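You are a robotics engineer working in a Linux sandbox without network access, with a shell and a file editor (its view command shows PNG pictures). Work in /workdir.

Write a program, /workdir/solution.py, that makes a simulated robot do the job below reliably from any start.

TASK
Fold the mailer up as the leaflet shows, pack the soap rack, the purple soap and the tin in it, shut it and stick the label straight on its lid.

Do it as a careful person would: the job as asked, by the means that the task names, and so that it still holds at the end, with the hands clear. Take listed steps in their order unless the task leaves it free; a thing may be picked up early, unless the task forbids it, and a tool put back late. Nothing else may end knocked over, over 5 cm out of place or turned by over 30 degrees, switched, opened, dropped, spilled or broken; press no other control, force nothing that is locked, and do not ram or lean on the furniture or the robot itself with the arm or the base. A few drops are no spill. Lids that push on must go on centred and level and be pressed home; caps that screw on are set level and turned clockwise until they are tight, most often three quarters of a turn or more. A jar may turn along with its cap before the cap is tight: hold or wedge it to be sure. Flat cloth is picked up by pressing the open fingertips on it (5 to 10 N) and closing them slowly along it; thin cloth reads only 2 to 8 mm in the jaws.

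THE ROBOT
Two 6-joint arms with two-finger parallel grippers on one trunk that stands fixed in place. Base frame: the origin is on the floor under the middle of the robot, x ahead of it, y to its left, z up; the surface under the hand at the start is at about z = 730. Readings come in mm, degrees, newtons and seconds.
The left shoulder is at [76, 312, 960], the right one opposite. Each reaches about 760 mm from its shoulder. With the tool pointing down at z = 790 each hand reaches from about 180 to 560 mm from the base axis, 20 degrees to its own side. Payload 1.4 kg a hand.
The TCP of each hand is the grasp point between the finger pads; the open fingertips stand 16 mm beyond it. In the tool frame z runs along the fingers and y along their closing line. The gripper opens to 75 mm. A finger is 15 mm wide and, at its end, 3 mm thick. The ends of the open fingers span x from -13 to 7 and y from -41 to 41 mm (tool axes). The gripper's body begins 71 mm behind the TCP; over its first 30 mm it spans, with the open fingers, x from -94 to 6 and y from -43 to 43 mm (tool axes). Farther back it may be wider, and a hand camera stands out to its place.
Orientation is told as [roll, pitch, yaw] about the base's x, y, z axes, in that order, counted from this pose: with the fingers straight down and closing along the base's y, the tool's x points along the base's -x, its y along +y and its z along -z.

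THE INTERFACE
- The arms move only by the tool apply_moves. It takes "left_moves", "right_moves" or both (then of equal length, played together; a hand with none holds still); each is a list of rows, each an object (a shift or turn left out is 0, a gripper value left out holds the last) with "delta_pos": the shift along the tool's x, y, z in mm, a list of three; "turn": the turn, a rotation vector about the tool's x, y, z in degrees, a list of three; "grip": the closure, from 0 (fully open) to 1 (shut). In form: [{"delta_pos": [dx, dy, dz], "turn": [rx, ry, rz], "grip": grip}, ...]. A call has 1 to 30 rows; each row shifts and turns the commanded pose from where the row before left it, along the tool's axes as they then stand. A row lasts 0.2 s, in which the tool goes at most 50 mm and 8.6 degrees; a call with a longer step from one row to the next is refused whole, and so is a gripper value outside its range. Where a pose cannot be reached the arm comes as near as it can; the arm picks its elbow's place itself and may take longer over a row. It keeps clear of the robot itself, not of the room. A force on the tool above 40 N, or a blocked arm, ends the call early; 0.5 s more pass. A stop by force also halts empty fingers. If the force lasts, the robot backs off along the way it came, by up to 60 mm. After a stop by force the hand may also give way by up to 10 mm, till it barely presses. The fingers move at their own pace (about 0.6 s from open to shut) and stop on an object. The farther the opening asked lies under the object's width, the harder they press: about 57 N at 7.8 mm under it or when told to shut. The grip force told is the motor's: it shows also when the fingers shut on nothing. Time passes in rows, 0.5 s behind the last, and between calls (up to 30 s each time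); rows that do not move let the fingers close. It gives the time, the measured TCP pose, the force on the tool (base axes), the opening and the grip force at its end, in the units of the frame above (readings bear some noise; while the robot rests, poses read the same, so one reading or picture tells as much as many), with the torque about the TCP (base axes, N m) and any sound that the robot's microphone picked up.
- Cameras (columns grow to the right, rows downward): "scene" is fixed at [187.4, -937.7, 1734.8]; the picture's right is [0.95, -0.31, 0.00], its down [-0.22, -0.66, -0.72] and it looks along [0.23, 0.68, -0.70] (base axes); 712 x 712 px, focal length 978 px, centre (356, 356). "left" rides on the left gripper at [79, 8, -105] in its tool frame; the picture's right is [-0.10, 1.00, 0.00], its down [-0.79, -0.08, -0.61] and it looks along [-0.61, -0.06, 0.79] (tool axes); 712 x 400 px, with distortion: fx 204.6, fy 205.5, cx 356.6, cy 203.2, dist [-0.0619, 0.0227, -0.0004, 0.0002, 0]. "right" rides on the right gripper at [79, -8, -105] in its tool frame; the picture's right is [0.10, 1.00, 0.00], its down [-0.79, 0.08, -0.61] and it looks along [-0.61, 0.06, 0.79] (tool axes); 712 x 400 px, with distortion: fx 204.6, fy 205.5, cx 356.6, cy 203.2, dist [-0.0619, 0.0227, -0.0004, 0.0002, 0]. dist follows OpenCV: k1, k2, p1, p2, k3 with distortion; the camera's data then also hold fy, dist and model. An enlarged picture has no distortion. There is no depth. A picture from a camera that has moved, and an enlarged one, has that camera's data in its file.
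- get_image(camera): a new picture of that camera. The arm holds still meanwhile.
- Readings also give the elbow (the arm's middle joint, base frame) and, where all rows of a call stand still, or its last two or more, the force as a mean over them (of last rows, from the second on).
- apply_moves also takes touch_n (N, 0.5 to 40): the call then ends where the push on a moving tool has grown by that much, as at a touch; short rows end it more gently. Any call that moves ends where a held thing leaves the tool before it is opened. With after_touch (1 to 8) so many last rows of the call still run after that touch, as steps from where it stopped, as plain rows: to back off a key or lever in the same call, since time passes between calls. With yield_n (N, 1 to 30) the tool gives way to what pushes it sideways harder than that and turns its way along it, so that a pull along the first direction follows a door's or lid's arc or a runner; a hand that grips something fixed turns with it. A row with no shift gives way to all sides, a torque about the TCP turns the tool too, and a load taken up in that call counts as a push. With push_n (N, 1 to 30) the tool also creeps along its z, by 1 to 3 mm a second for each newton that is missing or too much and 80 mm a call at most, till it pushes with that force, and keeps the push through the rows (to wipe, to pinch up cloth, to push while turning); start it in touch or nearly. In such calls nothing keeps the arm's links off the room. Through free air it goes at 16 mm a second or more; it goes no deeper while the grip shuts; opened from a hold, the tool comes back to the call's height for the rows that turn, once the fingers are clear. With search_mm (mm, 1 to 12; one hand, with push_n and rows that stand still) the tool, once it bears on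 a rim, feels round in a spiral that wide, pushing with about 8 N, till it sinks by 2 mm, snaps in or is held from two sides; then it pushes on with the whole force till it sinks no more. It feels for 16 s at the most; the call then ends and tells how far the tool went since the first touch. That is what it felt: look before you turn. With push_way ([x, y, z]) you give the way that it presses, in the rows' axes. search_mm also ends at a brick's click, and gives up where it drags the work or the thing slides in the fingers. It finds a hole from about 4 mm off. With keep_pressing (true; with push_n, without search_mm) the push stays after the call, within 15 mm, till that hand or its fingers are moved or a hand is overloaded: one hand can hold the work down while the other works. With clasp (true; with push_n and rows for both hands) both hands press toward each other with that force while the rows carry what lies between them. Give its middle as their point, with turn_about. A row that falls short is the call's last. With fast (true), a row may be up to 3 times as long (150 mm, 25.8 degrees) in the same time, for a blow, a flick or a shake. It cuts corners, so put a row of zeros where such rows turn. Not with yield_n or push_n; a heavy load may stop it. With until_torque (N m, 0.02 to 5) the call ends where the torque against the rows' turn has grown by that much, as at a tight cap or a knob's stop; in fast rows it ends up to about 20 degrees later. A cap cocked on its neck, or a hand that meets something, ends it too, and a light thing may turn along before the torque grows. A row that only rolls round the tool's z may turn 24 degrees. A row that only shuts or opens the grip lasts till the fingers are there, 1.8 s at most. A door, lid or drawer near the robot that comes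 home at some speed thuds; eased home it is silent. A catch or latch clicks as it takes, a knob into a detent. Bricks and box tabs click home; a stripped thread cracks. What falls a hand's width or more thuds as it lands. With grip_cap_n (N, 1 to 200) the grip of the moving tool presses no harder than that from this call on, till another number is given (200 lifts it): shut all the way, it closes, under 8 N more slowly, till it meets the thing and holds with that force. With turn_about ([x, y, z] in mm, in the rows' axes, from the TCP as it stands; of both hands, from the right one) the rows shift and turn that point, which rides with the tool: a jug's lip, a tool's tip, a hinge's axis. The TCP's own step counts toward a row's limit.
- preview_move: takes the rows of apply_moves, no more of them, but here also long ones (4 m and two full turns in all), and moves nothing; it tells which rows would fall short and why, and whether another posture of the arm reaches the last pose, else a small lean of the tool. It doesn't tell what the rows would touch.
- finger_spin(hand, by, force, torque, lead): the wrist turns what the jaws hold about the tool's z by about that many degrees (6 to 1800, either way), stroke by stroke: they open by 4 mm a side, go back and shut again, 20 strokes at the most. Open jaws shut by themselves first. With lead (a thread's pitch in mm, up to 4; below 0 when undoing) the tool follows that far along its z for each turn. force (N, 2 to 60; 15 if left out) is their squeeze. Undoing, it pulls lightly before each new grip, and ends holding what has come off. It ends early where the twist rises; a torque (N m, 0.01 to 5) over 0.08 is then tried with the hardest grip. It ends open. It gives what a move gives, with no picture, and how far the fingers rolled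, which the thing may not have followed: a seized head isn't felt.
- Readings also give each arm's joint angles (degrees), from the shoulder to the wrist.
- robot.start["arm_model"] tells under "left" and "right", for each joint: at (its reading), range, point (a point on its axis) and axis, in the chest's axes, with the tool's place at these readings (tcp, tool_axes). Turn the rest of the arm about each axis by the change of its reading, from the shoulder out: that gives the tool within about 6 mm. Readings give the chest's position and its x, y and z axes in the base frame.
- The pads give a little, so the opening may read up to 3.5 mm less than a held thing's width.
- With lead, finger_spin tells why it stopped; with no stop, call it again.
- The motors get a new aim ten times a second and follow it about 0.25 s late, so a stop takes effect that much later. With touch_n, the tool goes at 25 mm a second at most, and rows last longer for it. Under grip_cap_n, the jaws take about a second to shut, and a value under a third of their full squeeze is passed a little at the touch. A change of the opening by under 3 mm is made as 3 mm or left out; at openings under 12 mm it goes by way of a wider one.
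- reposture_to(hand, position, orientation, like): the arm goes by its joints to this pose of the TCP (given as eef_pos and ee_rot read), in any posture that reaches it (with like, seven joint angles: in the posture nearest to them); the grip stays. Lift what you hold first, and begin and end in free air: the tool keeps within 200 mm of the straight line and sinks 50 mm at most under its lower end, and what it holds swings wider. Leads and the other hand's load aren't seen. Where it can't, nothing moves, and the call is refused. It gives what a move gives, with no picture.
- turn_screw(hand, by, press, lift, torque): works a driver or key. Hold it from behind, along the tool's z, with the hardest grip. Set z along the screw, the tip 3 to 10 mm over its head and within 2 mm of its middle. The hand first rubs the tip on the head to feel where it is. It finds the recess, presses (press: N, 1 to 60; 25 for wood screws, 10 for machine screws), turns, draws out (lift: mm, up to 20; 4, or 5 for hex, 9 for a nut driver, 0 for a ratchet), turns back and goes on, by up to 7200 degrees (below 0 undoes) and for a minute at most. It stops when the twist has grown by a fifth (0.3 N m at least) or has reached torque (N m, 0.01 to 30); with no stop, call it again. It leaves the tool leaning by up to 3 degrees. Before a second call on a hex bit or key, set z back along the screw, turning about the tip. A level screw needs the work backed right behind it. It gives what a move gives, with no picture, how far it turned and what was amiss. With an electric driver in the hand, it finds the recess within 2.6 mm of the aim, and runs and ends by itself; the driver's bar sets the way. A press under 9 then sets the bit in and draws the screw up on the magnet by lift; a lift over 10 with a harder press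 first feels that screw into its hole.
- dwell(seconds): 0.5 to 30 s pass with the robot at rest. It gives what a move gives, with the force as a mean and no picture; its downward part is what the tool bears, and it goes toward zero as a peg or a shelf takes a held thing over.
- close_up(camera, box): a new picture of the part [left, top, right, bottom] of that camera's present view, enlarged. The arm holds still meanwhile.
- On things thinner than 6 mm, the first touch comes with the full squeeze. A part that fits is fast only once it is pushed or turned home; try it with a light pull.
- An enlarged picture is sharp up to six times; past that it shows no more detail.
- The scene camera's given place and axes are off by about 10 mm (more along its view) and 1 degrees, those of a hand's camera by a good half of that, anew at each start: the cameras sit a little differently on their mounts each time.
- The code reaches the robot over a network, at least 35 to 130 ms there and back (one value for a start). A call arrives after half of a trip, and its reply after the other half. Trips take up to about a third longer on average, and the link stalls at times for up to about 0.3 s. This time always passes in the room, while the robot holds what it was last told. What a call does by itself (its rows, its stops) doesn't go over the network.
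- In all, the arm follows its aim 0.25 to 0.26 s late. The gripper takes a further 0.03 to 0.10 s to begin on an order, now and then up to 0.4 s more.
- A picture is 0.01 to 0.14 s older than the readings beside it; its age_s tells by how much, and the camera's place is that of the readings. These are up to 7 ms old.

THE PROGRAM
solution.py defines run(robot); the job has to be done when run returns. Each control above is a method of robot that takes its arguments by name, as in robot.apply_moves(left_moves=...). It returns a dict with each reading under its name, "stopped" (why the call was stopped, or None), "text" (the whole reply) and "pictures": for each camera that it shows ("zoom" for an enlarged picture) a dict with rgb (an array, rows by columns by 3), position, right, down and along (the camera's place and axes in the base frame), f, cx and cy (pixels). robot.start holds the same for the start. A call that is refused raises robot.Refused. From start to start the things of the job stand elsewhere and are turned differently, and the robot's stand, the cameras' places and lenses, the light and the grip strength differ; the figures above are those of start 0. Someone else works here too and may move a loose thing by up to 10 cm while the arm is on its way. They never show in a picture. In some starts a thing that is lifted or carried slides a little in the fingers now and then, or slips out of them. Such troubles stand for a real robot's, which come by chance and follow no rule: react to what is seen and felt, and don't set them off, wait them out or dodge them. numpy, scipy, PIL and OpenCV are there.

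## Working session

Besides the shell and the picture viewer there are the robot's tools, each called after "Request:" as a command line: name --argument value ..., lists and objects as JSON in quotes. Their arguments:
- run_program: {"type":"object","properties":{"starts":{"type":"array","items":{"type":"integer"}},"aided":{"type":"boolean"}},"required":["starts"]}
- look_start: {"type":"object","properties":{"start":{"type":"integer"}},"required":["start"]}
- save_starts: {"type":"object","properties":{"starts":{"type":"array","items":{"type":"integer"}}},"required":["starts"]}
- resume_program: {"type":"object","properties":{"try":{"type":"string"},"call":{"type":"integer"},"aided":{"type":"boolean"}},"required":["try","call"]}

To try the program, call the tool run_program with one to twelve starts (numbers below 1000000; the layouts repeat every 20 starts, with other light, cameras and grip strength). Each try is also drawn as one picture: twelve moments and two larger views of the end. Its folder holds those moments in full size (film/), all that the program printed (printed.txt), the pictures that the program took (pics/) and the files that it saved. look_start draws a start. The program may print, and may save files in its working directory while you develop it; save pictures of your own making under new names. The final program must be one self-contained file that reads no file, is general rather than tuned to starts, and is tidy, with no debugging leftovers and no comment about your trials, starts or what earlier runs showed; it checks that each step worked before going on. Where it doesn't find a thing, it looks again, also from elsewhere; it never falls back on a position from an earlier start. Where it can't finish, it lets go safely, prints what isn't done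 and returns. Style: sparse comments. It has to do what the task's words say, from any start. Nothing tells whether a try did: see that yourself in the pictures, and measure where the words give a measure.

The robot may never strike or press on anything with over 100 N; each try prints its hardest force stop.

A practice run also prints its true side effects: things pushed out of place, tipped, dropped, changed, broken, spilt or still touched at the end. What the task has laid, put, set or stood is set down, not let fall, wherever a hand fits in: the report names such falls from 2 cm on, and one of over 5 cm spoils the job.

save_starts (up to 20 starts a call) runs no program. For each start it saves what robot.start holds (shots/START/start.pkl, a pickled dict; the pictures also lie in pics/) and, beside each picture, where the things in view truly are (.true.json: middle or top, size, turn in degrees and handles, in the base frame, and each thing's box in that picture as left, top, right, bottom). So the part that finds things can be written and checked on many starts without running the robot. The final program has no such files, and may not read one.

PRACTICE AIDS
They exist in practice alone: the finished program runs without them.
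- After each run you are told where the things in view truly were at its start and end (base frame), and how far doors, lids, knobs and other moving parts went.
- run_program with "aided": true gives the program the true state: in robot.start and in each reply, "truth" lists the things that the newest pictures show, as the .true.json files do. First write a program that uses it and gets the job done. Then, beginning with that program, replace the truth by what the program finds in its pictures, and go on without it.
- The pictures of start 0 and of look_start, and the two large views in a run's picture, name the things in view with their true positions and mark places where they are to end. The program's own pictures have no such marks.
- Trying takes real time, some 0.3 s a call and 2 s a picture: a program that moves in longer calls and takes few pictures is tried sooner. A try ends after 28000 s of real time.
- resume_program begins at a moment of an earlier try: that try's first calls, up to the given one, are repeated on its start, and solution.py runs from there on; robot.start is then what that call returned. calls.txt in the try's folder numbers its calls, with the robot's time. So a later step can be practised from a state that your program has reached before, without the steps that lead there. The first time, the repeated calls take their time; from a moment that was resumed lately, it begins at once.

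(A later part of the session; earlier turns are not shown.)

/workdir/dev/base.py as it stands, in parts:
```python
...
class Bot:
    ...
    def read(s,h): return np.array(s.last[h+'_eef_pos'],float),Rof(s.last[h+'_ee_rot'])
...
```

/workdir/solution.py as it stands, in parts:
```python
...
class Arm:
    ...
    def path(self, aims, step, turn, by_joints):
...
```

View /workdir/retry_095.png

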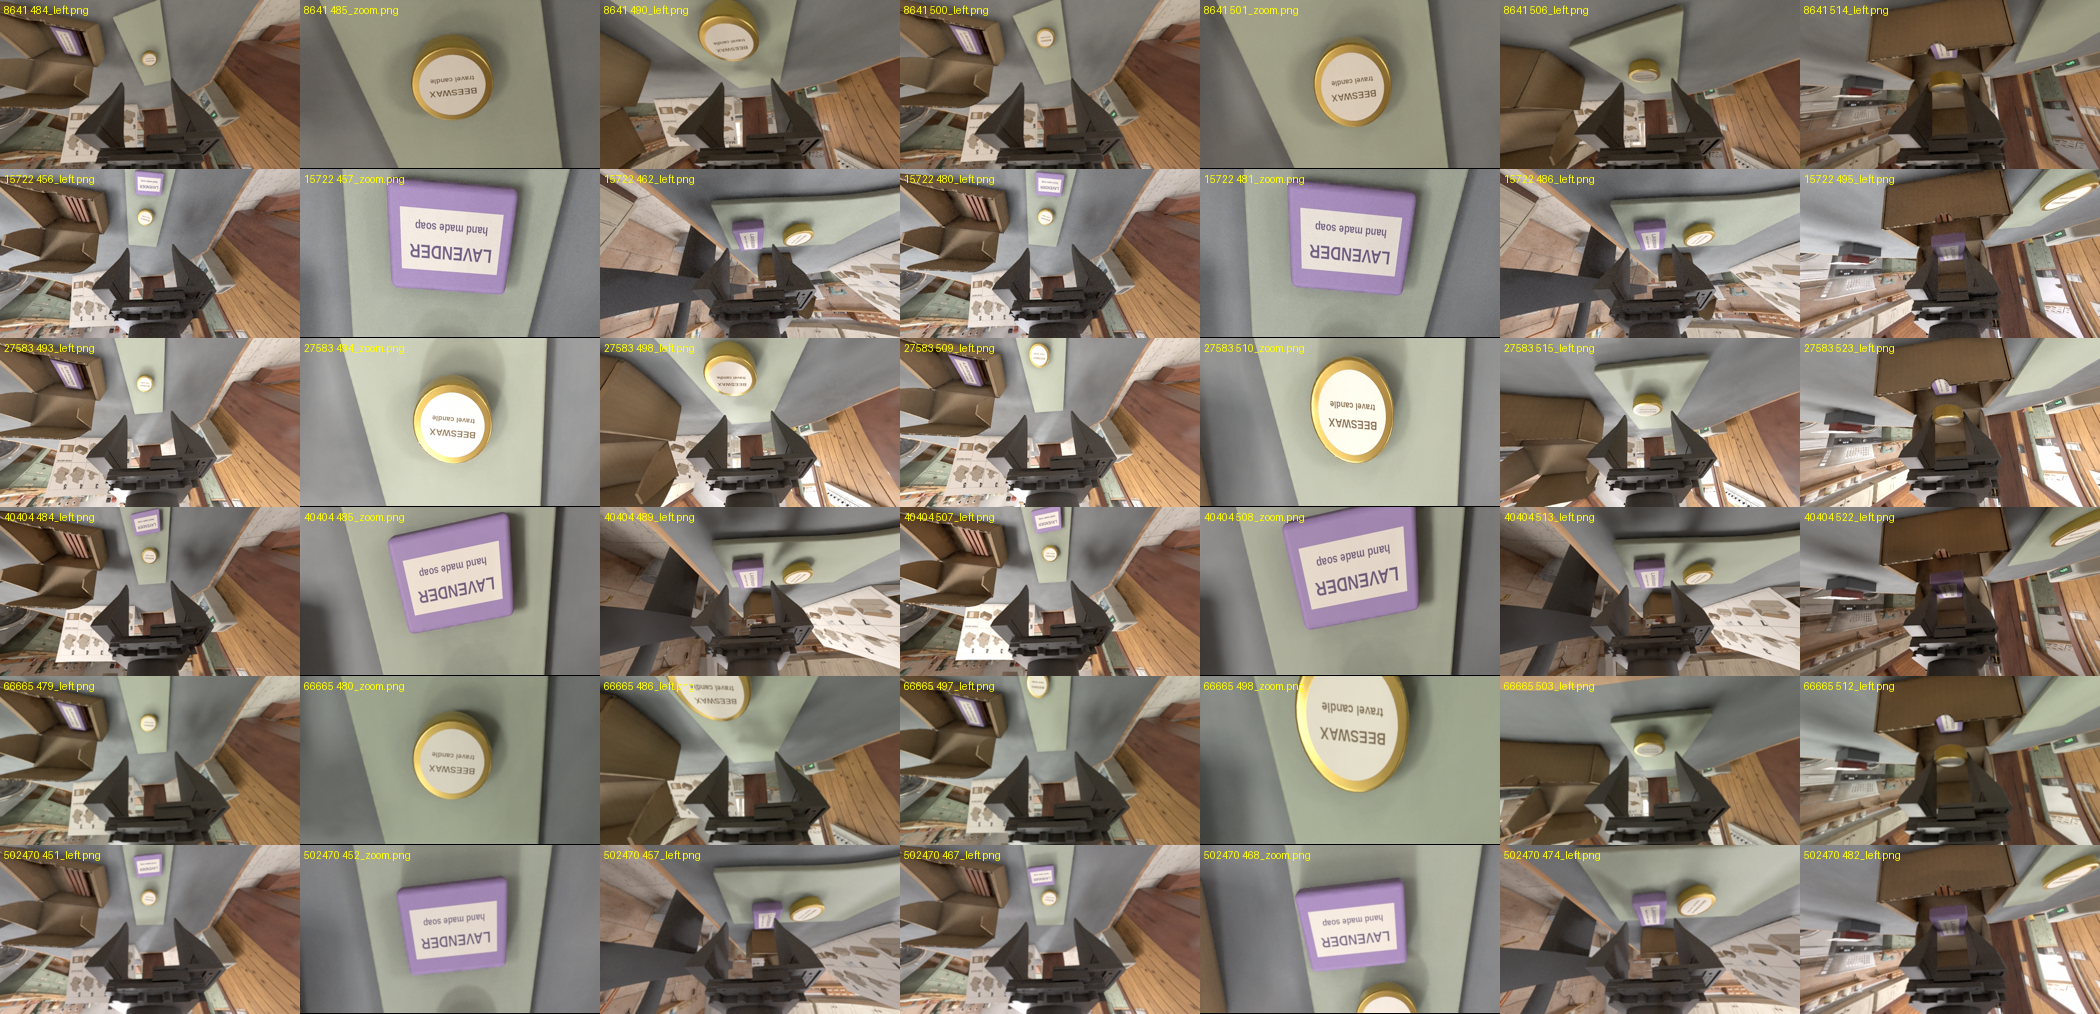

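```bash
cd /workdir && for s in 15722 40404; do echo == $s; awk -v s=$s '(s==15722 && $1>=458 && $1<=500)||(s==40404 && $1>=486 && $1<=526)' runs/095_start$s/calls.txt | tr '\n' ';' ; echo; done
python3 - <<'E'
import glob,os
num=lambda p:int(os.path.basename(p).split('_')[0])
for d in sorted(glob.glob('/workdir/runs/095_start*'), key=lambda d:int(d.split('start')[1])):
    z=sorted(glob.glob(d+'/pics/*.png'), key=num)
    L=open(d+'/calls.txt').read().strip().split('\n')
    kinds=''.join({'apply_moves':'.','get_image':'G','close_up':'Z','dwell':'d','reposture_to':'R','preview_move':'p'}.get(l.split()[3],'?') for l in L)
    import re
    print(d.split('start')[1].rjust(6),len(L),L[-1].split()[1],re.sub(r'\.+',lambda m:str(len(m.group())),kinds))
E
sed -n 1417,1507p solution.py
```

```text
== 15722
458 701.0 s get_image;459 701.3 s close_up;460 703.1 s apply_moves;461 704.2 s apply_moves;462 705.0 s apply_moves;463 705.7 s apply_moves;464 705.8 s get_image;465 706.8 s apply_moves;466 707.5 s apply_moves;467 708.9 s apply_moves;468 712.6 s apply_moves;469 714.2 s apply_moves;470 715.6 s apply_moves;471 718.4 s apply_moves;472 718.4 s get_image;473 719.6 s apply_moves;474 720.4 s apply_moves;475 721.1 s apply_moves;476 722.5 s apply_moves;477 723.8 s apply_moves;478 724.6 s apply_moves;479 726.1 s apply_moves;480 727.5 s apply_moves;481 730.3 s apply_moves;482 732.2 s apply_moves;483 732.3 s close_up;484 732.5 s close_up;485 737.1 s apply_moves;486 738.8 s apply_moves;487 739.6 s apply_moves;488 741.4 s apply_moves;489 742.7 s apply_moves;490 744.1 s apply_moves;491 745.6 s apply_moves;492 747.0 s apply_moves;493 748.6 s apply_moves;494 749.9 s apply_moves;495 752.7 s apply_moves;496 755.2 s apply_moves;497 757.8 s apply_moves;498 760.4 s apply_moves;499 762.2 s apply_moves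;500 763.4 s apply_moves;
== 40404
486 757.8 s close_up;487 759.6 s apply_moves;488 760.7 s apply_moves;489 761.5 s apply_moves;490 762.3 s apply_moves;491 762.3 s get_image;492 763.3 s apply_moves;493 764.1 s apply_moves;494 765.5 s apply_moves;495 767.5 s apply_moves;496 769.0 s apply_moves;497 770.4 s apply_moves;498 773.2 s apply_moves;499 773.2 s get_image;500 774.3 s apply_moves;501 775.1 s apply_moves;502 775.9 s apply_moves;503 777.2 s apply_moves;504 778.6 s apply_moves;505 779.4 s apply_moves;506 781.0 s apply_moves;507 782.4 s apply_moves;508 785.1 s apply_moves;509 787.1 s apply_moves;510 787.2 s close_up;511 787.4 s close_up;512 792.1 s apply_moves;513 793.9 s apply_moves;514 794.7 s apply_moves;515 795.4 s apply_moves;516 797.2 s apply_moves;517 798.8 s apply_moves;518 800.2 s apply_moves;519 801.5 s apply_moves;520 802.7 s apply_moves;521 804.3 s apply_moves;522 805.7 s apply_moves;523 808.5 s apply_moves;524 811.0 s apply_moves;525 813.6 s apply_moves;526 816.2 s apply_moves;
  1208 578 932.8 2G1G1G1G1G1G1G1G2G1G1G1G1G1G1G1G2ZZ1G6Z11G19d9d12Z16d2Z13d2Z40Z6ZZ10G15Z17d2Z17d2Z39Z6Z9d4Z15d2Z14Z12d2Z6Z4Z1GZ3G8G13Z1GZ3G8G10Z1GZ4G6G9ZZ21d2Z10d2Z2GZ1G10Z22Z31ZZ1R
  3312 570 900.4 2G1G1G1G1G1G1G1G2G1G1G1G1G1G1G1G2Z1Z1G6Z9G19d9d12Z16d2Z16d2Z40Z4Z1Z10Z12Z17d2Z17d2Z34Z5G9d4Z14d2Z12Z13d2Z6Z5Z1GZ4G7G11Z1GZ4G8G11Z1GZ4G7G11Z1Z20d2Z10d2Z2GZ1G9Z20Z33ZZ1
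  8641 588 900.6 2G1G1G1G1G1G1G1G2G1G1G1G1G1G1G1G2ZZ1G7Z11G19d9d12Z16d2Z13d2Z34Z6ZZ10G14Z17d2Z17d2Z39G6G9d4Z14d2Z15Z13d2Z6Z4Z1GZ4G8G11Z1GZ4G8G10Z1GZ4G9GZ4G7G10Z1Z21d2Z10d2Z2GZ1G10Z22Z28ZZ1
 15722 610 945.4 2G1G1G1G1G1G1G1G2G1G1G1G1G1G1G1G2ZZ1G7Z10G19d9d12Z17d2Z15d2Z34Z6Z1Z8R3Z15Z17d2Z17d2Z34G6G9d4Z15d2Z14Z13d2Z6Z4Z1GZ4G8G11Z1GZ4G16GZ4G7G10Z1GZ4G7G10ZZ20d2Z10d2Z2GZ1G10Z21Z31Z10d2ZZ1R
 27583 596 970.0 2G1G1G1G1G1G1G1G2G1G1G1G1G1G1G1G2ZZ1G6Z10G19d9d12Z17d2Z15d2Z40Z6Z1Z10Z14Z18d2Z18d2Z33Z6G9d4Z15d2Z14Z14d2Z6Z5Z1GZ4G8G13Z1GZ3G8G12Z1GZ3G9GZ4G7G9Z1Z20d2Z10d2Z2GZ1G10Z21Z30ZZ1R
 40404 624 975.7 2G1G1G1G1G1G1G1G2G1G1G1G1G1G1G1G2ZZ1G5Z10G19d9d12Z17d2Z13d2Z35Z6Z1Z10Z15Z17d2Z17d2Z42Z25G5G9d4Z14d2Z15Z13d2Z6Z5Z1GZ4G6G11Z1GZ3G16GZ4G8G10Z1GZ4G7G10ZZ21d2Z10d2Z2GZ1G6R4Z20R1Z30ZZ1
 66665 583 907.0 2G1G1G1G1G1G1G1G2G1G1G1G1G1G1G1G2ZZ1G7Z11G19d9d12Z16d2Z16d2Z40Z6Z1Z10G14Z15d2Z18d2Z34Z6Z1R8d4Z12d2Z13Z12d2Z6Z4Z1GZ4G6G11Z1GZ4G6G9Z1GZ1R3G9GZ4G8G10Z1Z19d2Z10d2Z2GZ1G10Z20Z30ZZ1
 83126 563 895.4 2G1G1G1G1G1G1G1G2G1G1G1G1G1G1G1G2Z1Z1G7Z11G19d9d12Z17d2Z13d2Z35Z6Z1Z10Z14Z17d2Z17d2Z33Z6Z9d4Z14d2Z14Z13d2Z6Z4Z1GZ4G6G11Z1GZ4G8G10Z1GZ1R3G8G9Z1Z20d2Z9d2Z2GZ1G9Z20Z28ZZ1
140947 568 910.2 2G1G1G1G1G1G1G1G2G1G1G1G1G1G1G1G2ZZ1G7Z11G19d9d12Z16d2Z15d2Z35Z6Z1Z10G15Z17d2Z17d2Z34Z6G7d4Z13d2Z15Z12d2Z6Z4Z1GZ4G8G11Z1GZ4G7G12Z1GZ4G6G10ZZ20d2Z10d2Z2GZ1G10Z23Z29ZZ1
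333009 583 896.5 2G1G1G1G1G1G1G1G2G1G1G1G1G1G1G1G2ZZ1G7Z10G19d9d12Z17d2Z16d2Z35Z6Z1Z10Z14Z17d2Z17d2Z39Z6Z9d4Z15d2Z14Z12d2Z6Z5Z1GZ4G8G12Z1GZ4G8G11Z1GZ4G8G9Z1Z21d2Z10d2Z2GZ1G9Z23Z32ZZ1
502470 587 957.5 2G1G1G1G1G1G1G1G2G1G1G1G1G1G1G1G2ZZ1G6Z10G20d9d12Z16d2Z16d2Z35Z6Z1Z1R9Z15Z16d2Z17d2Z33Z6Z7d4Z15d2Z14Z13d2Z5Z4Z1GZ4G6G13Z1GZ4G9GZ4G7G12Z1GZ4G8G10Z1Z21d2Z10d2Z2GZ1G10Z21Z29ZZ1R
918271 564 928.6 2G1G1G1G1G1G1G1G2G1G1G1G1G1G1G1G2ZZ1G7Z10G19d9d12Z17d2Z14d2Z40Z4Z1Z10Z15Z15d2Z17d2Z34Z5Z9d4Z15d2Z12Z13d2Z6Z4Z1GZ4G6G11Z1GZ4G7G10Z1GZ4G7G9ZZ21d2Z9d2Z2GZ1G9Z21Z31ZZ1
    def plan(self):
        """Each step's name, the step, and how many steps to go back after a setback in it."""
        def step(name, action, *arguments, back=0):
            return name, partial(action, *arguments), back

        return [
            step('finding the blank', self.calibrate),
            step('drawing the blank to the edge', self.drag),
            step('picking the blank up', self.see_saw, back=1),
            step('taking it in both hands', self.hand_over, back=2),
            step('the front and back wall', self.bend_walls, back=3),
            step('the left front ear', self.ear, 'left', 'front'),
            step('the left back ear', self.ear, 'left', 'back'),
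            step('the left wall', self.side_wall, 'left'),
            step('turning the lid to the left hand', self.carry, 385, -80, 14),
            step('locking the back wall', self.lock_back),
            step('changing hands', self.take_front, 'left'),
            step('moving the mailer left', self.carry, 400, 28, 0),
            step('the right front ear', self.ear, 'right', 'front'),
            step('the right back ear', self.ear, 'right', 'back'),
            step('the right wall', self.side_wall, 'right'),
            step('turning the mailer', self.carry, 390, 40, -21),
            step('the tuck flap', self.flap),
            step('the right wing', self.wing, 'right'),
            step('changing hands again', self.take_front, 'right'),
            step('turning the mailer back', self.carry, 385, 10, 10),
            step('the left wing', self.wing, 'left'),
            step('setting the mailer ready', self.carry, 392, 40, -15),
            step('letting the mailer go', self.release, back=-1),
            *(step(f'packing the {name}', self.pack, name) for name in GOODS),
            step('tucking the flap in', self.shut),
            step('pressing the lid home', self.press_lid),
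            step('taking the label', self.take_label),
            step('bringing the label to the lid', self.bring_label, back=1),
            step('laying the label on', self.lay_label, back=-1),
            step('pressing the label on', self.press_label),
            step('checking the lid', self.check_lid),
            step('clearing the hands', self.rest, *SIDE)]

    def withdraw(self, hand):
        """Sets down what only this hand holds, opens the fingers a little and draws them out the way they point."""
        arm = self.arms[hand]
        arm.relax()
        with suppress(Setback):
            while arm.laden and not self.arms[OTHER[hand]].laden and arm.pose.p[2] - arm.goal.p[2] < 12:
                self.move(hand, arm.goal.moved(up(-8)), step=4)
        arm.relax()
        aim = arm.goal.opened(min(arm.width + 16, 75))
        with suppress(Setback):
            self.move(hand, aim, hold=3, grip_cap_n=200)
        with suppress(Setback):
            self.move(hand, aim.back(45), step=12)
        with suppress(Setback):
            self.move(hand, arm.goal.moved(up(max(900 - arm.goal.p[2], 0))))
        self.rest(hand)

    def recover(self):
        """Clears the free hands; takes hold of the mailer again if it has been lost."""
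        if self.tie and not self.pinches(self.holder):
            self.tie = None
        for hand in SIDE:
            if hand != self.holder or not self.tie:
                self.withdraw(hand)
        if self.holder:
            self.look(OTHER[self.holder], back=15, lid=15)
            self.take_front(self.holder)

    def work(self, index=0):
        plan, setbacks, shaken = self.plan(), Counter(), False
        while index < len(plan):
            name, step, back = plan[index]
            try:
                if shaken:
                    self.recover()
                step()
                index, shaken = index + 1, False
            except (Setback, Unfinished, self.robot.Refused) as why:
                setbacks[name] += 1
                if isinstance(why, Unfinished) or setbacks[name] > 3:
                    print(f'Stopped because {why}. Not done:', ', '.join(entry[0] for entry in plan[index:]))
                    break
                index, shaken = index - back, True
        else:
            return
        for hand in sorted(SIDE, key=lambda hand: hand == self.holder):
            with suppress(Setback, self.robot.Refused):
                self.withdraw(hand)


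def run(robot):
    Job(robot).work()
```

```bash
cd /workdir && for r in "15722 435 459" "40404 463 486"; do set -- $r; echo == $1; awk -v a=$2 -v b=$3 '$1>=a-1 && $1<=b {if(p) printf "%s %s +%.1f; ", $1, $4, $2-p; p=$2}' runs/095_start$1/calls.txt; echo; done
sed -n 245,296p solution.py; sed -n 1095,1119p solution.py; sed -n 1312,1333p solution.py; sed -n 1408,1416p solution.py; ls runs/095_start15722/film runs/095_start40404/film; cat runs/095_start15722/pics/480_left.json | head -30
```

```text
== 15722
435 apply_moves +0.7; 436 apply_moves +0.8; 437 get_image +0.0; 438 apply_moves +1.0; 439 apply_moves +0.8; 440 apply_moves +1.3; 441 apply_moves +2.0; 442 apply_moves +1.5; 443 apply_moves +3.6; 444 apply_moves +2.8; 445 get_image +0.0; 446 apply_moves +1.1; 447 apply_moves +0.8; 448 apply_moves +0.7; 449 apply_moves +1.4; 450 apply_moves +1.4; 451 apply_moves +1.1; 452 apply_moves +1.7; 453 apply_moves +1.4; 454 apply_moves +3.1; 455 apply_moves +2.0; 456 close_up +0.0; 457 apply_moves +1.9; 458 get_image +0.0; 459 close_up +0.3; 
== 40404
463 get_image +0.0; 464 apply_moves +1.0; 465 apply_moves +0.9; 466 apply_moves +0.8; 467 apply_moves +1.3; 468 apply_moves +4.0; 469 apply_moves +1.6; 470 apply_moves +3.2; 471 apply_moves +2.8; 472 get_image +0.1; 473 apply_moves +1.1; 474 apply_moves +0.7; 475 apply_moves +1.4; 476 apply_moves +1.4; 477 apply_moves +1.1; 478 apply_moves +0.8; 479 apply_moves +1.6; 480 apply_moves +1.4; 481 apply_moves +3.1; 482 apply_moves +2.0; 483 close_up +0.1; 484 apply_moves +1.9; 485 get_image +0.1; 486 close_up +0.2; 
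                                          like=np.insert(arm.q, 2, 0).tolist()))
        arm.command = pose

    def play(self, part, options):
        """One call. Tells why it ended early, if it did."""
        rows = {hand + '_moves': [self.arms[hand].row(aim) for aim in aims] for hand, aims in part.items()}
        reply = self.note(self.robot.apply_moves(**rows, **options))
        if reply['stopped']:
            for arm in self.arms.values():
                arm.command = arm.read
        elif 'out of reach' in reply['text']:
            for hand in part:
                self.anchor(self.arms[hand], self.arms[hand].read)
            return 'the pose is out of reach'
        return reply['stopped']

    def move(self, hand, *aims, **how):
        self.go({hand: aims}, **how)

    def go(self, ways, step=25, turn=6, hold=1, gain=None, settle=0, chunk=30, by_joints=False, **options):
        """Play the aims. With a gain, what each call of `chunk` rows misses is made up in the next."""
        paths = {hand: self.arms[hand].path(aims, step, turn, by_joints) for hand, aims in ways.items()}
        arms = [self.arms[hand] for hand in ways]
        if gain is None:
            for arm in arms:
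                arm.bias = np.zeros(6)
        n = max(map(len, paths.values())) + hold
        paths = {hand: path + path[-1:] * (n - len(path)) for hand, path in paths.items()}
        i = stops = 0
        while i < n + settle:
            part = {hand: path[i:i + chunk] or path[-1:] for hand, path in paths.items()}
            why = self.play(part, options)
            if why:
                stops += 1
                if stops > 3 or not ('held' in why or 'reach' in why):
                    for arm in self.arms.values():
                        arm.relax()
                    raise Setback(why)
                if i < n:
                    i += int(np.argmin(sum(np.linalg.norm([aim.p for aim in aims] - self.arms[hand].pose.p, axis=1)
                                           for hand, aims in part.items())))
                for hand, arm in self.arms.items():
                    paths.setdefault(hand, [arm.goal] * n)
                continue
            i = min(i + chunk, n) if i < n else i + 1
            if gain is None:
                continue
            if i >= n and all(arm.miss < 1.5 for arm in arms):
                break
            for arm in arms:
                arm.correct(gain)

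    def seat(self, hand):
        """Presses the top of a side wall level."""
        self.track()
        top = self.at(tip_at((0, SIDE[hand] * 60, 68.5), tool(SIDE[hand] * 70, 36, -90 * SIDE[hand])))
        self.move(hand, top.moved(up(35)))
        self.move(hand, top.moved(up(10)), **EXACT)
        self.move(hand, top, top.pushing(up(-10)), step=5, hold=2, gain=0)
        self.move(hand, top, top.moved(up(30)), step=10)

    def latched(self, hand):
        return self.clicks > self.clicks_before.setdefault(hand, self.clicks)

    def side_wall(self, hand):
        wall = [f'{hand} {name}' for name in ('outer', 'top', 'inner')]
        if not self.latched(hand):
            flat = self.box.get(wall[0], 0) < 15
            self.expect(dict.fromkeys(wall, (48, 48)))
            self.roll(hand, flat)
        self.seat(hand)
        if not self.latched(hand):
            raise Setback(f'the tab of the {hand} wall has not clicked home')
        self.box.update(dict.fromkeys([*wall, hand + ' front ear', hand + ' back ear'], 90))
        self.doubts.clear()
        self.look(hand, back=15)

    def press_lid(self):
        def finger(lid, force=0):
            point = on(frames({'back': 90, 'lid': lid})['lid'], 186, 0, -1.4)
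            return self.at(tip_at(point, tool(90, 10, -90)).pushing(up(-force)))

        for _ in range(4):
            self.travel('left', finger(50).moved(up(70)))
            self.move('left', finger(50).moved(up(22)), **EXACT)
            for lid, force in ((52, 0), (62, 1), (72, 2), (82, 3), (91, 5), (91, 10)):
                self.move('left', finger(lid, force), step=6, hold=2, gain=0.3)
            self.wait(3)
            self.move('left', finger(91), finger(91).moved(up(75)), step=8)
            if not self.ajar():
                return
        raise Setback('the lid does not stay shut')

    def ajar(self):
        self.box.update(lid=90, flap=90)
        angle = lid_ajar(self.look('left'), self.box)
        self.box['lid'] = angle or 90
        return angle is not None

    def check_lid(self):
        if self.ajar():
            self.press_lid()
        view = self.view('left', CARD, self.box)
        guess = lying(*placing(self.box)[1][:2] + self.way(*LABEL_PLACE, 0)[:2], self.box['yaw'], LID - 2)
        label = refine(view, LABEL, search(view, LABEL, guess, 18, 12, 3), {'x': 10, 'y': 10, 'yaw': 10})
        if quality(view, LABEL, label) < 0.4:
            raise Unfinished('the label does not show on the lid')

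runs/095_start15722/film:
00_0s.png
01_35s.png
02_77s.png
03_120s.png
04_170s.png
05_235s.png
06_324s.png
07_446s.png
08_612s.png
09_718s.png
10_843s.png
11_945s.png

runs/095_start40404/film:
00_0s.png
01_36s.png
02_79s.png
03_119s.png
04_167s.png
05_237s.png
06_334s.png
07_461s.png
08_635s.png
09_744s.png
10_872s.png
11_976s.png
{"position": [334.9, 266.3, 1016.6], "right": [0.1048, 0.9943, 0.0206], "down": [0.67, -0.0858, 0.7374], "along": [0.735, -0.0635, -0.675], "f": 204.6, "cx": 356.6, "cy": 203.2, "fy": 205.5, "dist": [-0.0619, 0.0227, -0.0004, 0.0002, 0], "model": "radial", "age_s": 0.022}
```

```bash
cd /workdir && for r in "15722 408 431" "40404 434 458"; do set -- $r; echo == $1; awk -v a=$2 -v b=$3 '$1>=a-1 && $1<=b {if(p) printf "%s %s +%.1f (%s); ", $1, $4, $2-p, $2; p=$2}' runs/095_start$1/calls.txt; echo; done; cat build.sh; ls
```

```text
== 15722
408 get_image +0.1 (633.4); 409 close_up +0.7 (634.1); 410 apply_moves +3.7 (637.8); 411 apply_moves +1.2 (639.0); 412 apply_moves +0.7 (639.7); 413 apply_moves +0.8 (640.5); 414 get_image +0.0 (640.5); 415 apply_moves +1.0 (641.5); 416 apply_moves +1.0 (642.5); 417 apply_moves +0.7 (643.2); 418 apply_moves +1.4 (644.6); 419 apply_moves +2.0 (646.6); 420 apply_moves +1.2 (647.8); 421 apply_moves +1.1 (648.9); 422 apply_moves +1.4 (650.3); 423 apply_moves +1.6 (651.9); 424 apply_moves +1.7 (653.6); 425 apply_moves +3.6 (657.2); 426 apply_moves +1.3 (658.5); 427 apply_moves +1.6 (660.1); 428 apply_moves +1.0 (661.1); 429 apply_moves +1.1 (662.2); 430 apply_moves +2.0 (664.2); 431 get_image +0.0 (664.2); 
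== 40404
434 apply_moves +1.9 (688.9); 435 get_image +0.1 (689.0); 436 close_up +0.8 (689.8); 437 apply_moves +3.2 (693.0); 438 apply_moves +1.2 (694.2); 439 apply_moves +0.7 (694.9); 440 get_image +0.1 (695.0); 441 apply_moves +1.0 (696.0); 442 apply_moves +0.9 (696.9); 443 apply_moves +0.8 (697.7); 444 apply_moves +1.4 (699.1); 445 apply_moves +2.0 (701.1); 446 apply_moves +1.1 (702.2); 447 apply_moves +1.2 (703.4); 448 apply_moves +1.4 (704.8); 449 apply_moves +1.6 (706.4); 450 apply_moves +1.7 (708.1); 451 apply_moves +3.2 (711.3); 452 apply_moves +1.4 (712.7); 453 apply_moves +1.6 (714.3); 454 apply_moves +0.9 (715.2); 455 apply_moves +1.2 (716.4); 456 apply_moves +2.0 (718.4); 457 get_image +0.1 (718.5); 458 close_up +0.7 (719.2); 
#!/bin/bash
# ./build.sh final | ./build.sh dev LAST RETRY [rundir step last]...
cd /workdir
if [ "$1" = final ]; then cat src/a_core.py src/b_vision.py src/c_job.py > solution.py; exit; fi
cat src/a_core.py src/b_vision.py src/c_job.py src/z_hook.py $EXTRA > solution.py
python3 - "$@" >> solution.py <<'P'
import sys,pickle,base64
a=sys.argv; r=[]
for k in range(4,len(a),3):
    d=pickle.load(open('runs/%s/log.pkl'%a[k],'rb'))[1][int(a[k+1])]; r.append((int(a[k+1]),int(a[k+2]),d)); print('resume',a[k],'call',d['n'],file=sys.stderr)
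import os; print('LAST, RETRY, RESUME = %s, %s, %r'%(a[2],a[3],r and base64.b64encode(pickle.dumps(r)).decode())); print('TRACE = [%s]'%os.environ.get('TRACE',''))
P
build.sh
dev
end_095_zoom.png
final_082_solution.py
final_095_solution.py
mk.sh
pack_095_all.png
pack_095_one.png
pics
retry_095.png
runs
shots
solution.py
src
src_077
src_080
src_082
src_095
start0
v
```

```bash
cd /workdir && cat > solution.py <<'E'
def run(robot):
    print(robot.start['text'])
    robot.get_image(camera='left')
    print(robot.dwell(seconds=1)['text'])
    robot.get_image(camera='left')
E
grep -n "GOODS\b" -A4 final_095_solution.py | sed -n 1,14p; sed -n 170,177p final_095_solution.py
```

```text
723:GOODS = {'soap rack': Item(block(75, 49, 6, (2, -1, -1)), 50, 16),
724-         'purple soap': Item(block(67, 45, 16, (0, -2, 2)), 46, 17),
725-         'tin': Item(disc(48, 16, (3, -1, -1.2)), 49, 17, turns=False)}
726-LABEL = block(75, 60, 0.3, (0, 0, 2.5))
727-BOARD, FEEDER, LID = TABLE + 12, TABLE + 75.3, TABLE + 71.8
--
1216:        good = GOODS[name]
1217-        if self.packed is None:
1218-            self.packed = self.contents()
1219-        stands = [tip_at((430, 255, 910), tool(0, 10, 0), 75), tip_at((480, 220, 930), tool(0, 20, 30), 75),
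1220-                  tip_at((370, 150, 960), tool(0, 15, 0), 75)]
--
1239:        good = GOODS[name]
1240-        wide = good.width
    def miss(self):
        pose = self.pose
        return max(np.linalg.norm(pose.p - self.goal.p), np.linalg.norm(rotvec(pose.R @ self.goal.R.T)))

    @property
    def laden(self):
        return self.width > self.goal.jaws + 1.2
```

Request:
resume_program --try "095_start15722" --call 419

```text
start 15722: the program ran to its end; ended at 648 s after 3 calls; force stops 0; side effects: sp soap is still touched; picture: runs/096_start15722/film.png
truly, at the start (base frame, mm): mailer middle [404.0, -31.0, 731.0], turned -61.0 degrees; soap rack middle [529.0, 230.0, 750.0], turned -105.0 degrees; mailer inside top [408.0, -29.0, 733.0], turned -61.0 degrees; purple soap middle [363.0, 267.0, 750.0], turned -98.0 degrees; tin middle [446.0, 249.0, 750.0], turned -112.0 degrees; label middle [453.0, -390.0, 806.0], turned -90.0 degrees; mailer front wall middle [335.0, -70.0, 731.0], turned to -0.0 degrees (shut 90.0, open 0.0); mailer right front ear middle [385.0, -157.0, 731.0], turned to -0.0 degrees (shut 90.0, open 0.0); mailer left front ear middle [287.0, 18.0, 731.0], turned to -0.0 degrees (shut 90.0, open 0.0); mailer right outer wall middle [462.0, -134.0, 731.0], turned to -0.0 degrees (shut 90.0, open 0.0); mailer right wall top middle [480.0, -167.0, 731.0], turned to -0.0 degrees (shut 90.0, open 0.0); mailer left outer wall middle [347.0, 72.0, 731.0], turned to -0.0 degrees (shut 90.0, open 0.0); mailer back wall middle [474.0, 8.0, 731.0], turned to -0.0 degrees (shut 90.0, open 0.0); mailer right inner wall middle [498.0, -199.0, 731.0], turned to -0.0 degrees (shut 90.0, open 0.0); mailer right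 back ear middle [521.0, -80.0, 731.0], turned to 0.0 degrees (shut 90.0, open 0.0); mailer left wall top middle [328.0, 105.0, 731.0], turned to 0.0 degrees (shut 90.0, open 0.0)
truly, at the end (base frame, mm): mailer middle [398.0, 48.0, 731.0], turned -103.0 degrees; soap rack middle [401.0, 47.0, 741.0], turned -13.0 degrees; purple soap middle [366.0, 267.0, 751.0], turned -98.0 degrees; tin middle [446.0, 249.0, 750.0], turned -112.0 degrees; label middle [453.0, -390.0, 806.0], turned -90.0 degrees; order board middle [446.0, 249.0, 736.0], turned -102.0 degrees; mailer left outer wall middle [417.0, 129.0, 766.0], turned to 89.6 degrees (shut 90.0, open 0.0); mailer left inner wall middle [415.0, 122.0, 767.0], turned to 86.8 degrees (shut 90.0, open 0.0); mailer left wall top middle [416.0, 126.0, 800.0], turned to 92.6 degrees (shut 90.0, open 0.0); mailer left back ear middle [441.0, 120.0, 764.0], turned to 89.4 degrees (shut 90.0, open 0.0); mailer left lid wing middle [465.0, 105.0, 849.0], turned to 92.3 degrees (shut 90.0, open 0.0); mailer front wall middle [354.0, 58.0, 766.0], turned to 89.8 degrees (shut 90.0, open 0.0); mailer back wall middle [443.0, 37.0, 766.0], turned to 89.7 degrees (shut 90.0, open 0.0); mailer lid middle [469.0, 31.0, 835.0], turned to -37.3 degrees (shut 90.0, open 0.0); label feeder middle [490.0, -390.0, 767.0], turned -90.0 degrees; mailer right inner wall middle [381.0, -27.0, 766.0], turned to 85.5 degrees (shut 90.0, open 0.0)
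truly, parts that move: mailer front wall turns from 90 (shut) to 0 (open) degrees: -0 at the start, -5.4 to 140.1 on the way, 89.8 at the end; mailer right front ear turns from 90 (shut) to 0 (open) degrees: -0 at the start, -9.5 to 154.4 on the way, 89.4 at the end; mailer left front ear turns from 90 (shut) to 0 (open) degrees: -0 at the start, -1.2 to 144.8 on the way, 89.4 at the end; mailer right outer wall turns from 90 (shut) to 0 (open) degrees: -0 at the start, -1.9 to 90.3 on the way, 89.6 at the end; mailer right wall top turns from 90 (shut) to 0 (open) degrees: -0 at the start, -0 to 98.2 on the way, 93.8 at the end; mailer left outer wall turns from 90 (shut) to 0 (open) degrees: -0 at the start, -1.8 to 90.4 on the way, 89.6 at the end; mailer back wall turns from 90 (shut) to 0 (open) degrees: -0 at the start, -1.6 to 137.1 on the way, 89.7 at the end; mailer right inner wall turns from 90 (shut) to 0 (open) degrees: -0 at the start, -0 to 109.1 on the way, 85.5 at the end
clock: 646.6
left_eef_pos: [366.5, 268.0, 759.7]
left_ee_rot: [1.0, -30.9, -99.9]
left_ft_force: [-2.7, 0.8, 2.6]
left_mean force: [-4.22, -0.87, 2.14]
left_torque: [0.08, -0.05, -0.06]
left_width: 51.0
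left_gripper_force: 0.1
left_joint angles: [-2.9, 30.5, 0.0, 121.9, 34.2, 59.7, -104.3]
left_elbow: [214.0, 308.0, 1188.0]
right_eef_pos: [312.6, -327.4, 968.2]
right_ee_rot: [0.7, -2.3, -0.7]
right_ft_force: [-2.4, 0.5, -1.0]
right_mean force: [-1.94, 0.21, -0.62]
right_torque: [0.02, -0.04, 0.04]
right_width: 0.0
right_gripper_force: 38.7
right_joint angles: [-5.9, 3.6, 0.0, 103.3, 70.9, 89.1, -5.2]
right_elbow: [96.1, -304.0, 1223.0]
left joints allow a turn about the tool's z of: [10.0, -230.0]
chest position: [-0.2, 0.1, 960.1]
chest axes: [[1.0, 0.0, 0.0], [0.0, 1.0, 0.0], [0.0, 0.0, 1.0]]
clock: 648.2
left_eef_pos: [366.2, 267.6, 759.7]
left_ee_rot: [0.9, -30.9, -99.9]
left_ft_force: [-3.6, 0.2, 2.2]
left_mean force: [-3.29, -0.22, 1.28]
left_torque: [0.03, -0.05, -0.05]
left_width: 45.5
left_gripper_force: 16.5
left_joint angles: [-2.8, 30.5, 0.0, 121.8, 34.2, 59.7, -104.2]
left_elbow: [213.9, 307.0, 1188.1]
right_eef_pos: [312.6, -327.5, 968.2]
right_ee_rot: [0.7, -2.3, -0.7]
right_ft_force: [-1.8, -0.1, -1.2]
right_mean force: [-2.08, 0.03, -0.55]
right_torque: [0.02, -0.07, 0.06]
right_width: 0.0
right_gripper_force: 39.1
right_joint angles: [-5.9, 3.6, 0.0, 103.3, 70.9, 89.1, -5.2]
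right_elbow: [96.1, -304.0, 1223.0]
chest position: [-0.2, 0.1, 960.1]
chest axes: [[1.0, 0.0, 0.0], [0.0, 1.0, 0.0], [0.0, 0.0, 1.0]]
```

Request:
resume_program --try "095_start40404" --call 445

```text
start 40404: the program ran to its end; ended at 703 s after 3 calls; force stops 0; side effects: sp board is still touched; sp soap is still touched; picture: runs/097_start40404/film.png
truly, at the start (base frame, mm): mailer middle [380.0, -53.0, 731.0], turned -72.0 degrees; soap rack middle [545.0, 260.0, 750.0], turned -93.0 degrees; mailer inside top [384.0, -52.0, 733.0], turned -72.0 degrees; purple soap middle [375.0, 260.0, 750.0], turned -86.0 degrees; tin middle [460.0, 260.0, 750.0], turned -100.0 degrees; label middle [431.0, -389.0, 806.0], turned -97.0 degrees; mailer front wall middle [304.0, -77.0, 731.0], turned to -0.0 degrees (shut 90.0, open 0.0); mailer right front ear middle [336.0, -172.0, 731.0], turned to -0.0 degrees (shut 90.0, open 0.0); mailer left inner wall middle [321.0, 131.0, 731.0], turned to 0.0 degrees (shut 90.0, open 0.0); mailer left wall top middle [332.0, 95.0, 731.0], turned to 0.0 degrees (shut 90.0, open 0.0); mailer right outer wall middle [417.0, -165.0, 731.0], turned to -0.0 degrees (shut 90.0, open 0.0); order board middle [460.0, 260.0, 736.0], turned -90.0 degrees; mailer left front ear middle [275.0, 18.0, 731.0], turned to -0.0 degrees (shut 90.0, open 0.0); mailer right wall top middle [428.0, -201.0, 731.0], turned to -0.0 degrees (shut 90.0, open 0.0); mailer left outer wall middle [344.0, 59.0, 731.0], turned to -0.0 degrees (shut 90.0, open 0.0); mailer left back ear middle [424.0, 66.0, 731.0], turned to 0.0 degrees (shut 90.0, open 0.0)
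truly, at the end (base frame, mm): mailer middle [403.0, 42.0, 731.0], turned -103.0 degrees; soap rack middle [406.0, 42.0, 741.0], turned -12.0 degrees; purple soap middle [375.0, 260.0, 750.0], turned -86.0 degrees; tin middle [460.0, 260.0, 750.0], turned -100.0 degrees; label middle [431.0, -389.0, 806.0], turned -97.0 degrees; order board middle [460.0, 260.0, 736.0], turned -90.0 degrees; mailer left outer wall middle [422.0, 123.0, 766.0], turned to 89.6 degrees (shut 90.0, open 0.0); mailer left inner wall middle [421.0, 116.0, 767.0], turned to 87.2 degrees (shut 90.0, open 0.0); mailer left wall top middle [422.0, 120.0, 800.0], turned to 92.2 degrees (shut 90.0, open 0.0); mailer left back ear middle [447.0, 114.0, 765.0], turned to 89.4 degrees (shut 90.0, open 0.0); mailer left lid wing middle [471.0, 102.0, 850.0], turned to 85.8 degrees (shut 90.0, open 0.0); mailer front wall middle [359.0, 52.0, 766.0], turned to 90.4 degrees (shut 90.0, open 0.0); mailer back wall middle [448.0, 31.0, 766.0], turned to 89.4 degrees (shut 90.0, open 0.0); label feeder middle [467.0, -394.0, 767.0], turned -97.0 degrees; mailer lid middle [474.0, 25.0, 836.0], turned to -36.4 degrees (shut 90.0, open 0.0); mailer right inner wall middle [385.0, -33.0, 767.0], turned to 88.1 degrees (shut 90.0, open 0.0)
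truly, parts that move: mailer front wall turns from 90 (shut) to 0 (open) degrees: -0 at the start, -8.7 to 139.3 on the way, 90.4 at the end; mailer right front ear turns from 90 (shut) to 0 (open) degrees: -0 at the start, -7.2 to 155.6 on the way, 89.4 at the end; mailer left inner wall turns from 90 (shut) to 0 (open) degrees: 0 at the start, 0 to 110 on the way, 87.2 at the end; mailer left wall top turns from 90 (shut) to 0 (open) degrees: 0 at the start, 0 to 99 on the way, 92.2 at the end; mailer right outer wall turns from 90 (shut) to 0 (open) degrees: -0 at the start, -1.8 to 90.4 on the way, 89.6 at the end; mailer left front ear turns from 90 (shut) to 0 (open) degrees: -0 at the start, -1.2 to 143.8 on the way, 89.4 at the end; mailer right wall top turns from 90 (shut) to 0 (open) degrees: -0 at the start, -0 to 99.8 on the way, 91.3 at the end; mailer left outer wall turns from 90 (shut) to 0 (open) degrees: -0 at the start, -1.7 to 90.4 on the way, 89.6 at the end
clock: 701.1
left_eef_pos: [374.9, 263.6, 759.6]
left_ee_rot: [0.9, -31.4, -85.4]
left_ft_force: [1.0, -0.2, 4.7]
left_mean force: [0.68, 1.06, 4.65]
left_torque: [-0.03, 0.08, 0.08]
left_width: 49.8
left_gripper_force: 1.1
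left_joint angles: [-2.3, 28.2, 0.0, 126.1, 23.3, 58.7, -86.7]
left_elbow: [204.0, 306.0, 1192.9]
right_eef_pos: [320.9, -332.5, 970.7]
right_ee_rot: [-3.5, -3.2, 1.7]
right_ft_force: [-2.7, -0.1, -0.9]
right_mean force: [-2.15, 0.5, -1.27]
right_torque: [0.04, -0.09, 0.01]
right_width: 0.0
right_gripper_force: 38.5
right_joint angles: [-4.1, 4.1, 0.0, 102.1, 70.2, 93.2, -5.8]
right_elbow: [99.0, -302.9, 1222.8]
left joints allow a turn about the tool's z of: [30.0, -220.0]
chest position: [-0.0, -0.1, 959.9]
chest axes: [[1.0, 0.0, 0.0], [0.0, 1.0, 0.0], [0.0, 0.0, 1.0]]
clock: 702.7
left_eef_pos: [374.9, 263.4, 759.6]
left_ee_rot: [1.0, -31.4, -85.5]
left_ft_force: [-0.5, 1.7, 5.4]
left_mean force: [-0.06, 1.41, 4.97]
left_torque: [-0.03, 0.21, -0.01]
left_width: 45.9
left_gripper_force: 10.7
left_joint angles: [-2.3, 28.2, 0.0, 126.1, 23.3, 58.7, -86.8]
left_elbow: [204.0, 306.0, 1192.9]
right_eef_pos: [320.9, -332.5, 970.8]
right_ee_rot: [-3.5, -3.2, 1.7]
right_ft_force: [-2.7, 0.3, -0.5]
right_mean force: [-2.33, 0.4, -0.97]
right_torque: [0.04, -0.01, 0.05]
right_width: 0.0
right_gripper_force: 39.1
right_joint angles: [-4.1, 4.1, 0.0, 102.1, 70.2, 93.2, -5.8]
right_elbow: [99.0, -302.9, 1222.8]
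chest position: [-0.0, -0.1, 959.9]
chest axes: [[1.0, 0.0, 0.0001], [0.0, 1.0, 0.0], [-0.0001, 0.0, 1.0]]
```

```bash
cd /workdir && cp final_095_solution.py solution.py && md5sum solution.py && ls -dt runs/* | head -3
```

```text
818374a27f6ed81a79012ef9c027f8c3  solution.py
runs/097_start40404
runs/096_start15722
runs/095_start40404
```

```bash
cd /workdir && diff -r src src_095 && echo same; grep -n "grip_cap_n\|\.width\|pinched(\|pinches(" solution.py; sed -n 903,909p solution.py; sed -n 1334,1369p solution.py; sed -n 205,224p solution.py
```

```text
same
151:        self.command, self.goal = self.read, self.pose.opened(self.width)
159:        self.width = reply[self.hand + '_width']
176:        return self.width > self.goal.jaws + 1.2
903:    def pinches(self, hand):
904:        return 1.2 < self.arms[hand].width < 4.5
906:    def pinched(self, hand, name):
907:        if not self.pinches(hand):
924:        self.pinched('left', 'wing')
934:        self.pinched('left', 'wing')
949:        self.pinched('right', 'front wall')
958:                self.pinched(hand, 'mailer')
973:        self.pinched(hand, 'front wall')
994:        self.pinched(hand, 'front wall')
1087:            self.move(hand, shut, hold=5, gain=0.8, grip_cap_n=squeeze)
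1090:            self.move(hand, *jaws((70, 22, 20, 0, 22)), hold=2, grip_cap_n=200)
1132:        self.pinched('left', 'wing')
1156:        self.pinched('right', 'tuck flap')
1240:        wide = good.width
1247:        self.move('left', aim.opened(0), hold=6, gain=0, grip_cap_n=15)
1270:        self.move('left', over(1, 0, self.stack, wide + 7), hold=3, gain=0, grip_cap_n=200)
1284:        if abs(self.arms['left'].width - wide + 1) > 4:
1464:        aim = arm.goal.opened(min(arm.width + 16, 75))
1466:            self.move(hand, aim, hold=3, grip_cap_n=200)
1475:        if self.tie and not self.pinches(self.holder):
    def pinches(self, hand):
        return 1.2 < self.arms[hand].width < 4.5

    def pinched(self, hand, name):
        if not self.pinches(hand):
            raise Setback(f'the {hand} hand does not hold the {name}')

    def take_label(self):
        """Lifts the end that overhangs the feeder, pinches it and peels the label off."""
        stands = [tip_at((430, -385, 950), tool(0, 10, 0), 75), tip_at((470, -330, 980), tool(0, 15, -30), 75)]
        self.rest('left')
        label = self.find('right', LABEL, lying(450, -390, 0), 132, 40, stands, [FEEDER])
        if label is None:
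            raise Unfinished('the label cannot be found')

        def fingers(x, z, jaws=0):
            return placed(label_grip(x, 0, z, jaws), label)

        self.travel('right', fingers(-55, 40, 32), hold=2)
        label = self.confirm('right', LABEL, label)
        self.move('right', fingers(-50, -2, 32), step=12)
        self.move('right', fingers(-20, -2, 32), step=6)
        self.move('right', fingers(-20, 15, 32), step=4, hold=2)
        self.move('right', fingers(-20, 15), hold=4)
        self.move('right', *(fingers(x, z) for x, z in ((-16, 30), (-12, 45), (-12, 70))), step=5)

    def bring_label(self):
        """Holds the label over the lid and measures both in one picture."""
        aim = self.at(label_grip(LABEL_PLACE[0] - 12, LABEL_PLACE[1], 135))
        self.travel('right', aim)
        self.move('right', aim, **EXACT)
        x, y, z = self.arms['right'].pose.tip + self.way(19, 0, -17)
        guess = {**lying(x, y, self.box['yaw'], z), 'pitch': 41}
        for point, R, span in (((70, 45, 245), tool(-85, 28, -60), 18), ((40, 70, 260), tool(-60, 25, -30), 30)):
            self.travel('left', self.at(tip_at(point, R, 75)), hold=2)
            view = self.view('left', CARD, self.box, 60)
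            self.label = refine(view, LABEL, search(view, LABEL, guess, span, span - 6, 3),
                                {'x': 15, 'y': 15, 'z': 20, 'yaw': 10, 'pitch': 8, 'roll': 3})
            if quality(view, LABEL, self.label) > 0.55:
                self.box = refine(view, CARD, self.box, {'x': 6, 'y': 6, 'yaw': 2})
                return
        raise Setback('the label is not in the fingers')

        return out

    def row(self, aim):
        q = self.motors(aim)
        weight, load = torques(self.hand, q, aim.push)
        q = q + np.degrees(load / STIFFNESS) + self.bias
        self.drive = np.clip(self.drive + (q - self.last_q) / 0.06, -1, 1)
        self.last_q, self.goal = q, aim
        friction = np.array([0.25, 0.155 * abs(weight[1]), 0.95, 0.95, 0.75, 0.77])
        q = np.clip(q + self.drive * friction - DROOP * weight, LIMITS[:, 0] + 0.3, LIMITS[:, 1] - 0.3)
        q[2] = max(q[2], KINK + 5)
        old, new = self.command, forward(self.hand, q)
        shift, turn = old.R.T @ (new.p - old.p), rotvec(old.R.T @ new.R)
        scale = 1 / max(1, np.linalg.norm(shift) / 49, np.linalg.norm(turn) / 8.5)
        shift, turn = shift * scale, turn * scale
        self.command = Aim(old.p + old.R @ shift, old.R @ rot(*turn))
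        return {'delta_pos': shift.tolist(), 'turn': turn.tolist(), 'grip': float(np.clip(1 - aim.jaws / 75, 0, 1))}


class Rig:
```

```bash
cd /workdir && sed -i "s/self.move('left', aim.opened(0), hold=6, gain=0, grip_cap_n=15)/self.move('left', aim.opened(0), hold=11, gain=0, grip_cap_n=15)/" src/c_job.py && ./build.sh final && diff solution.py final_095_solution.py; python3 -m py_compile solution.py && cp solution.py final_098_solution.py && cp -r src src_098; for s in 7220 19833 24674 51955 73216 128437 299798 415359 560322 687404 774148 851932; do echo -n "$s:$((s%20)):$(ls -d runs/*_start$s shots/$s 2>/dev/null | wc -l) "; done
```

```text
1247c1247
<         self.move('left', aim.opened(0), hold=11, gain=0, grip_cap_n=15)
---
>         self.move('left', aim.opened(0), hold=6, gain=0, grip_cap_n=15)
7220:0:0 19833:13:0 24674:14:0 51955:15:0 73216:16:0 128437:17:0 299798:18:0 415359:19:0 560322:2:0 687404:4:0 774148:8:0 851932:12:0 
```

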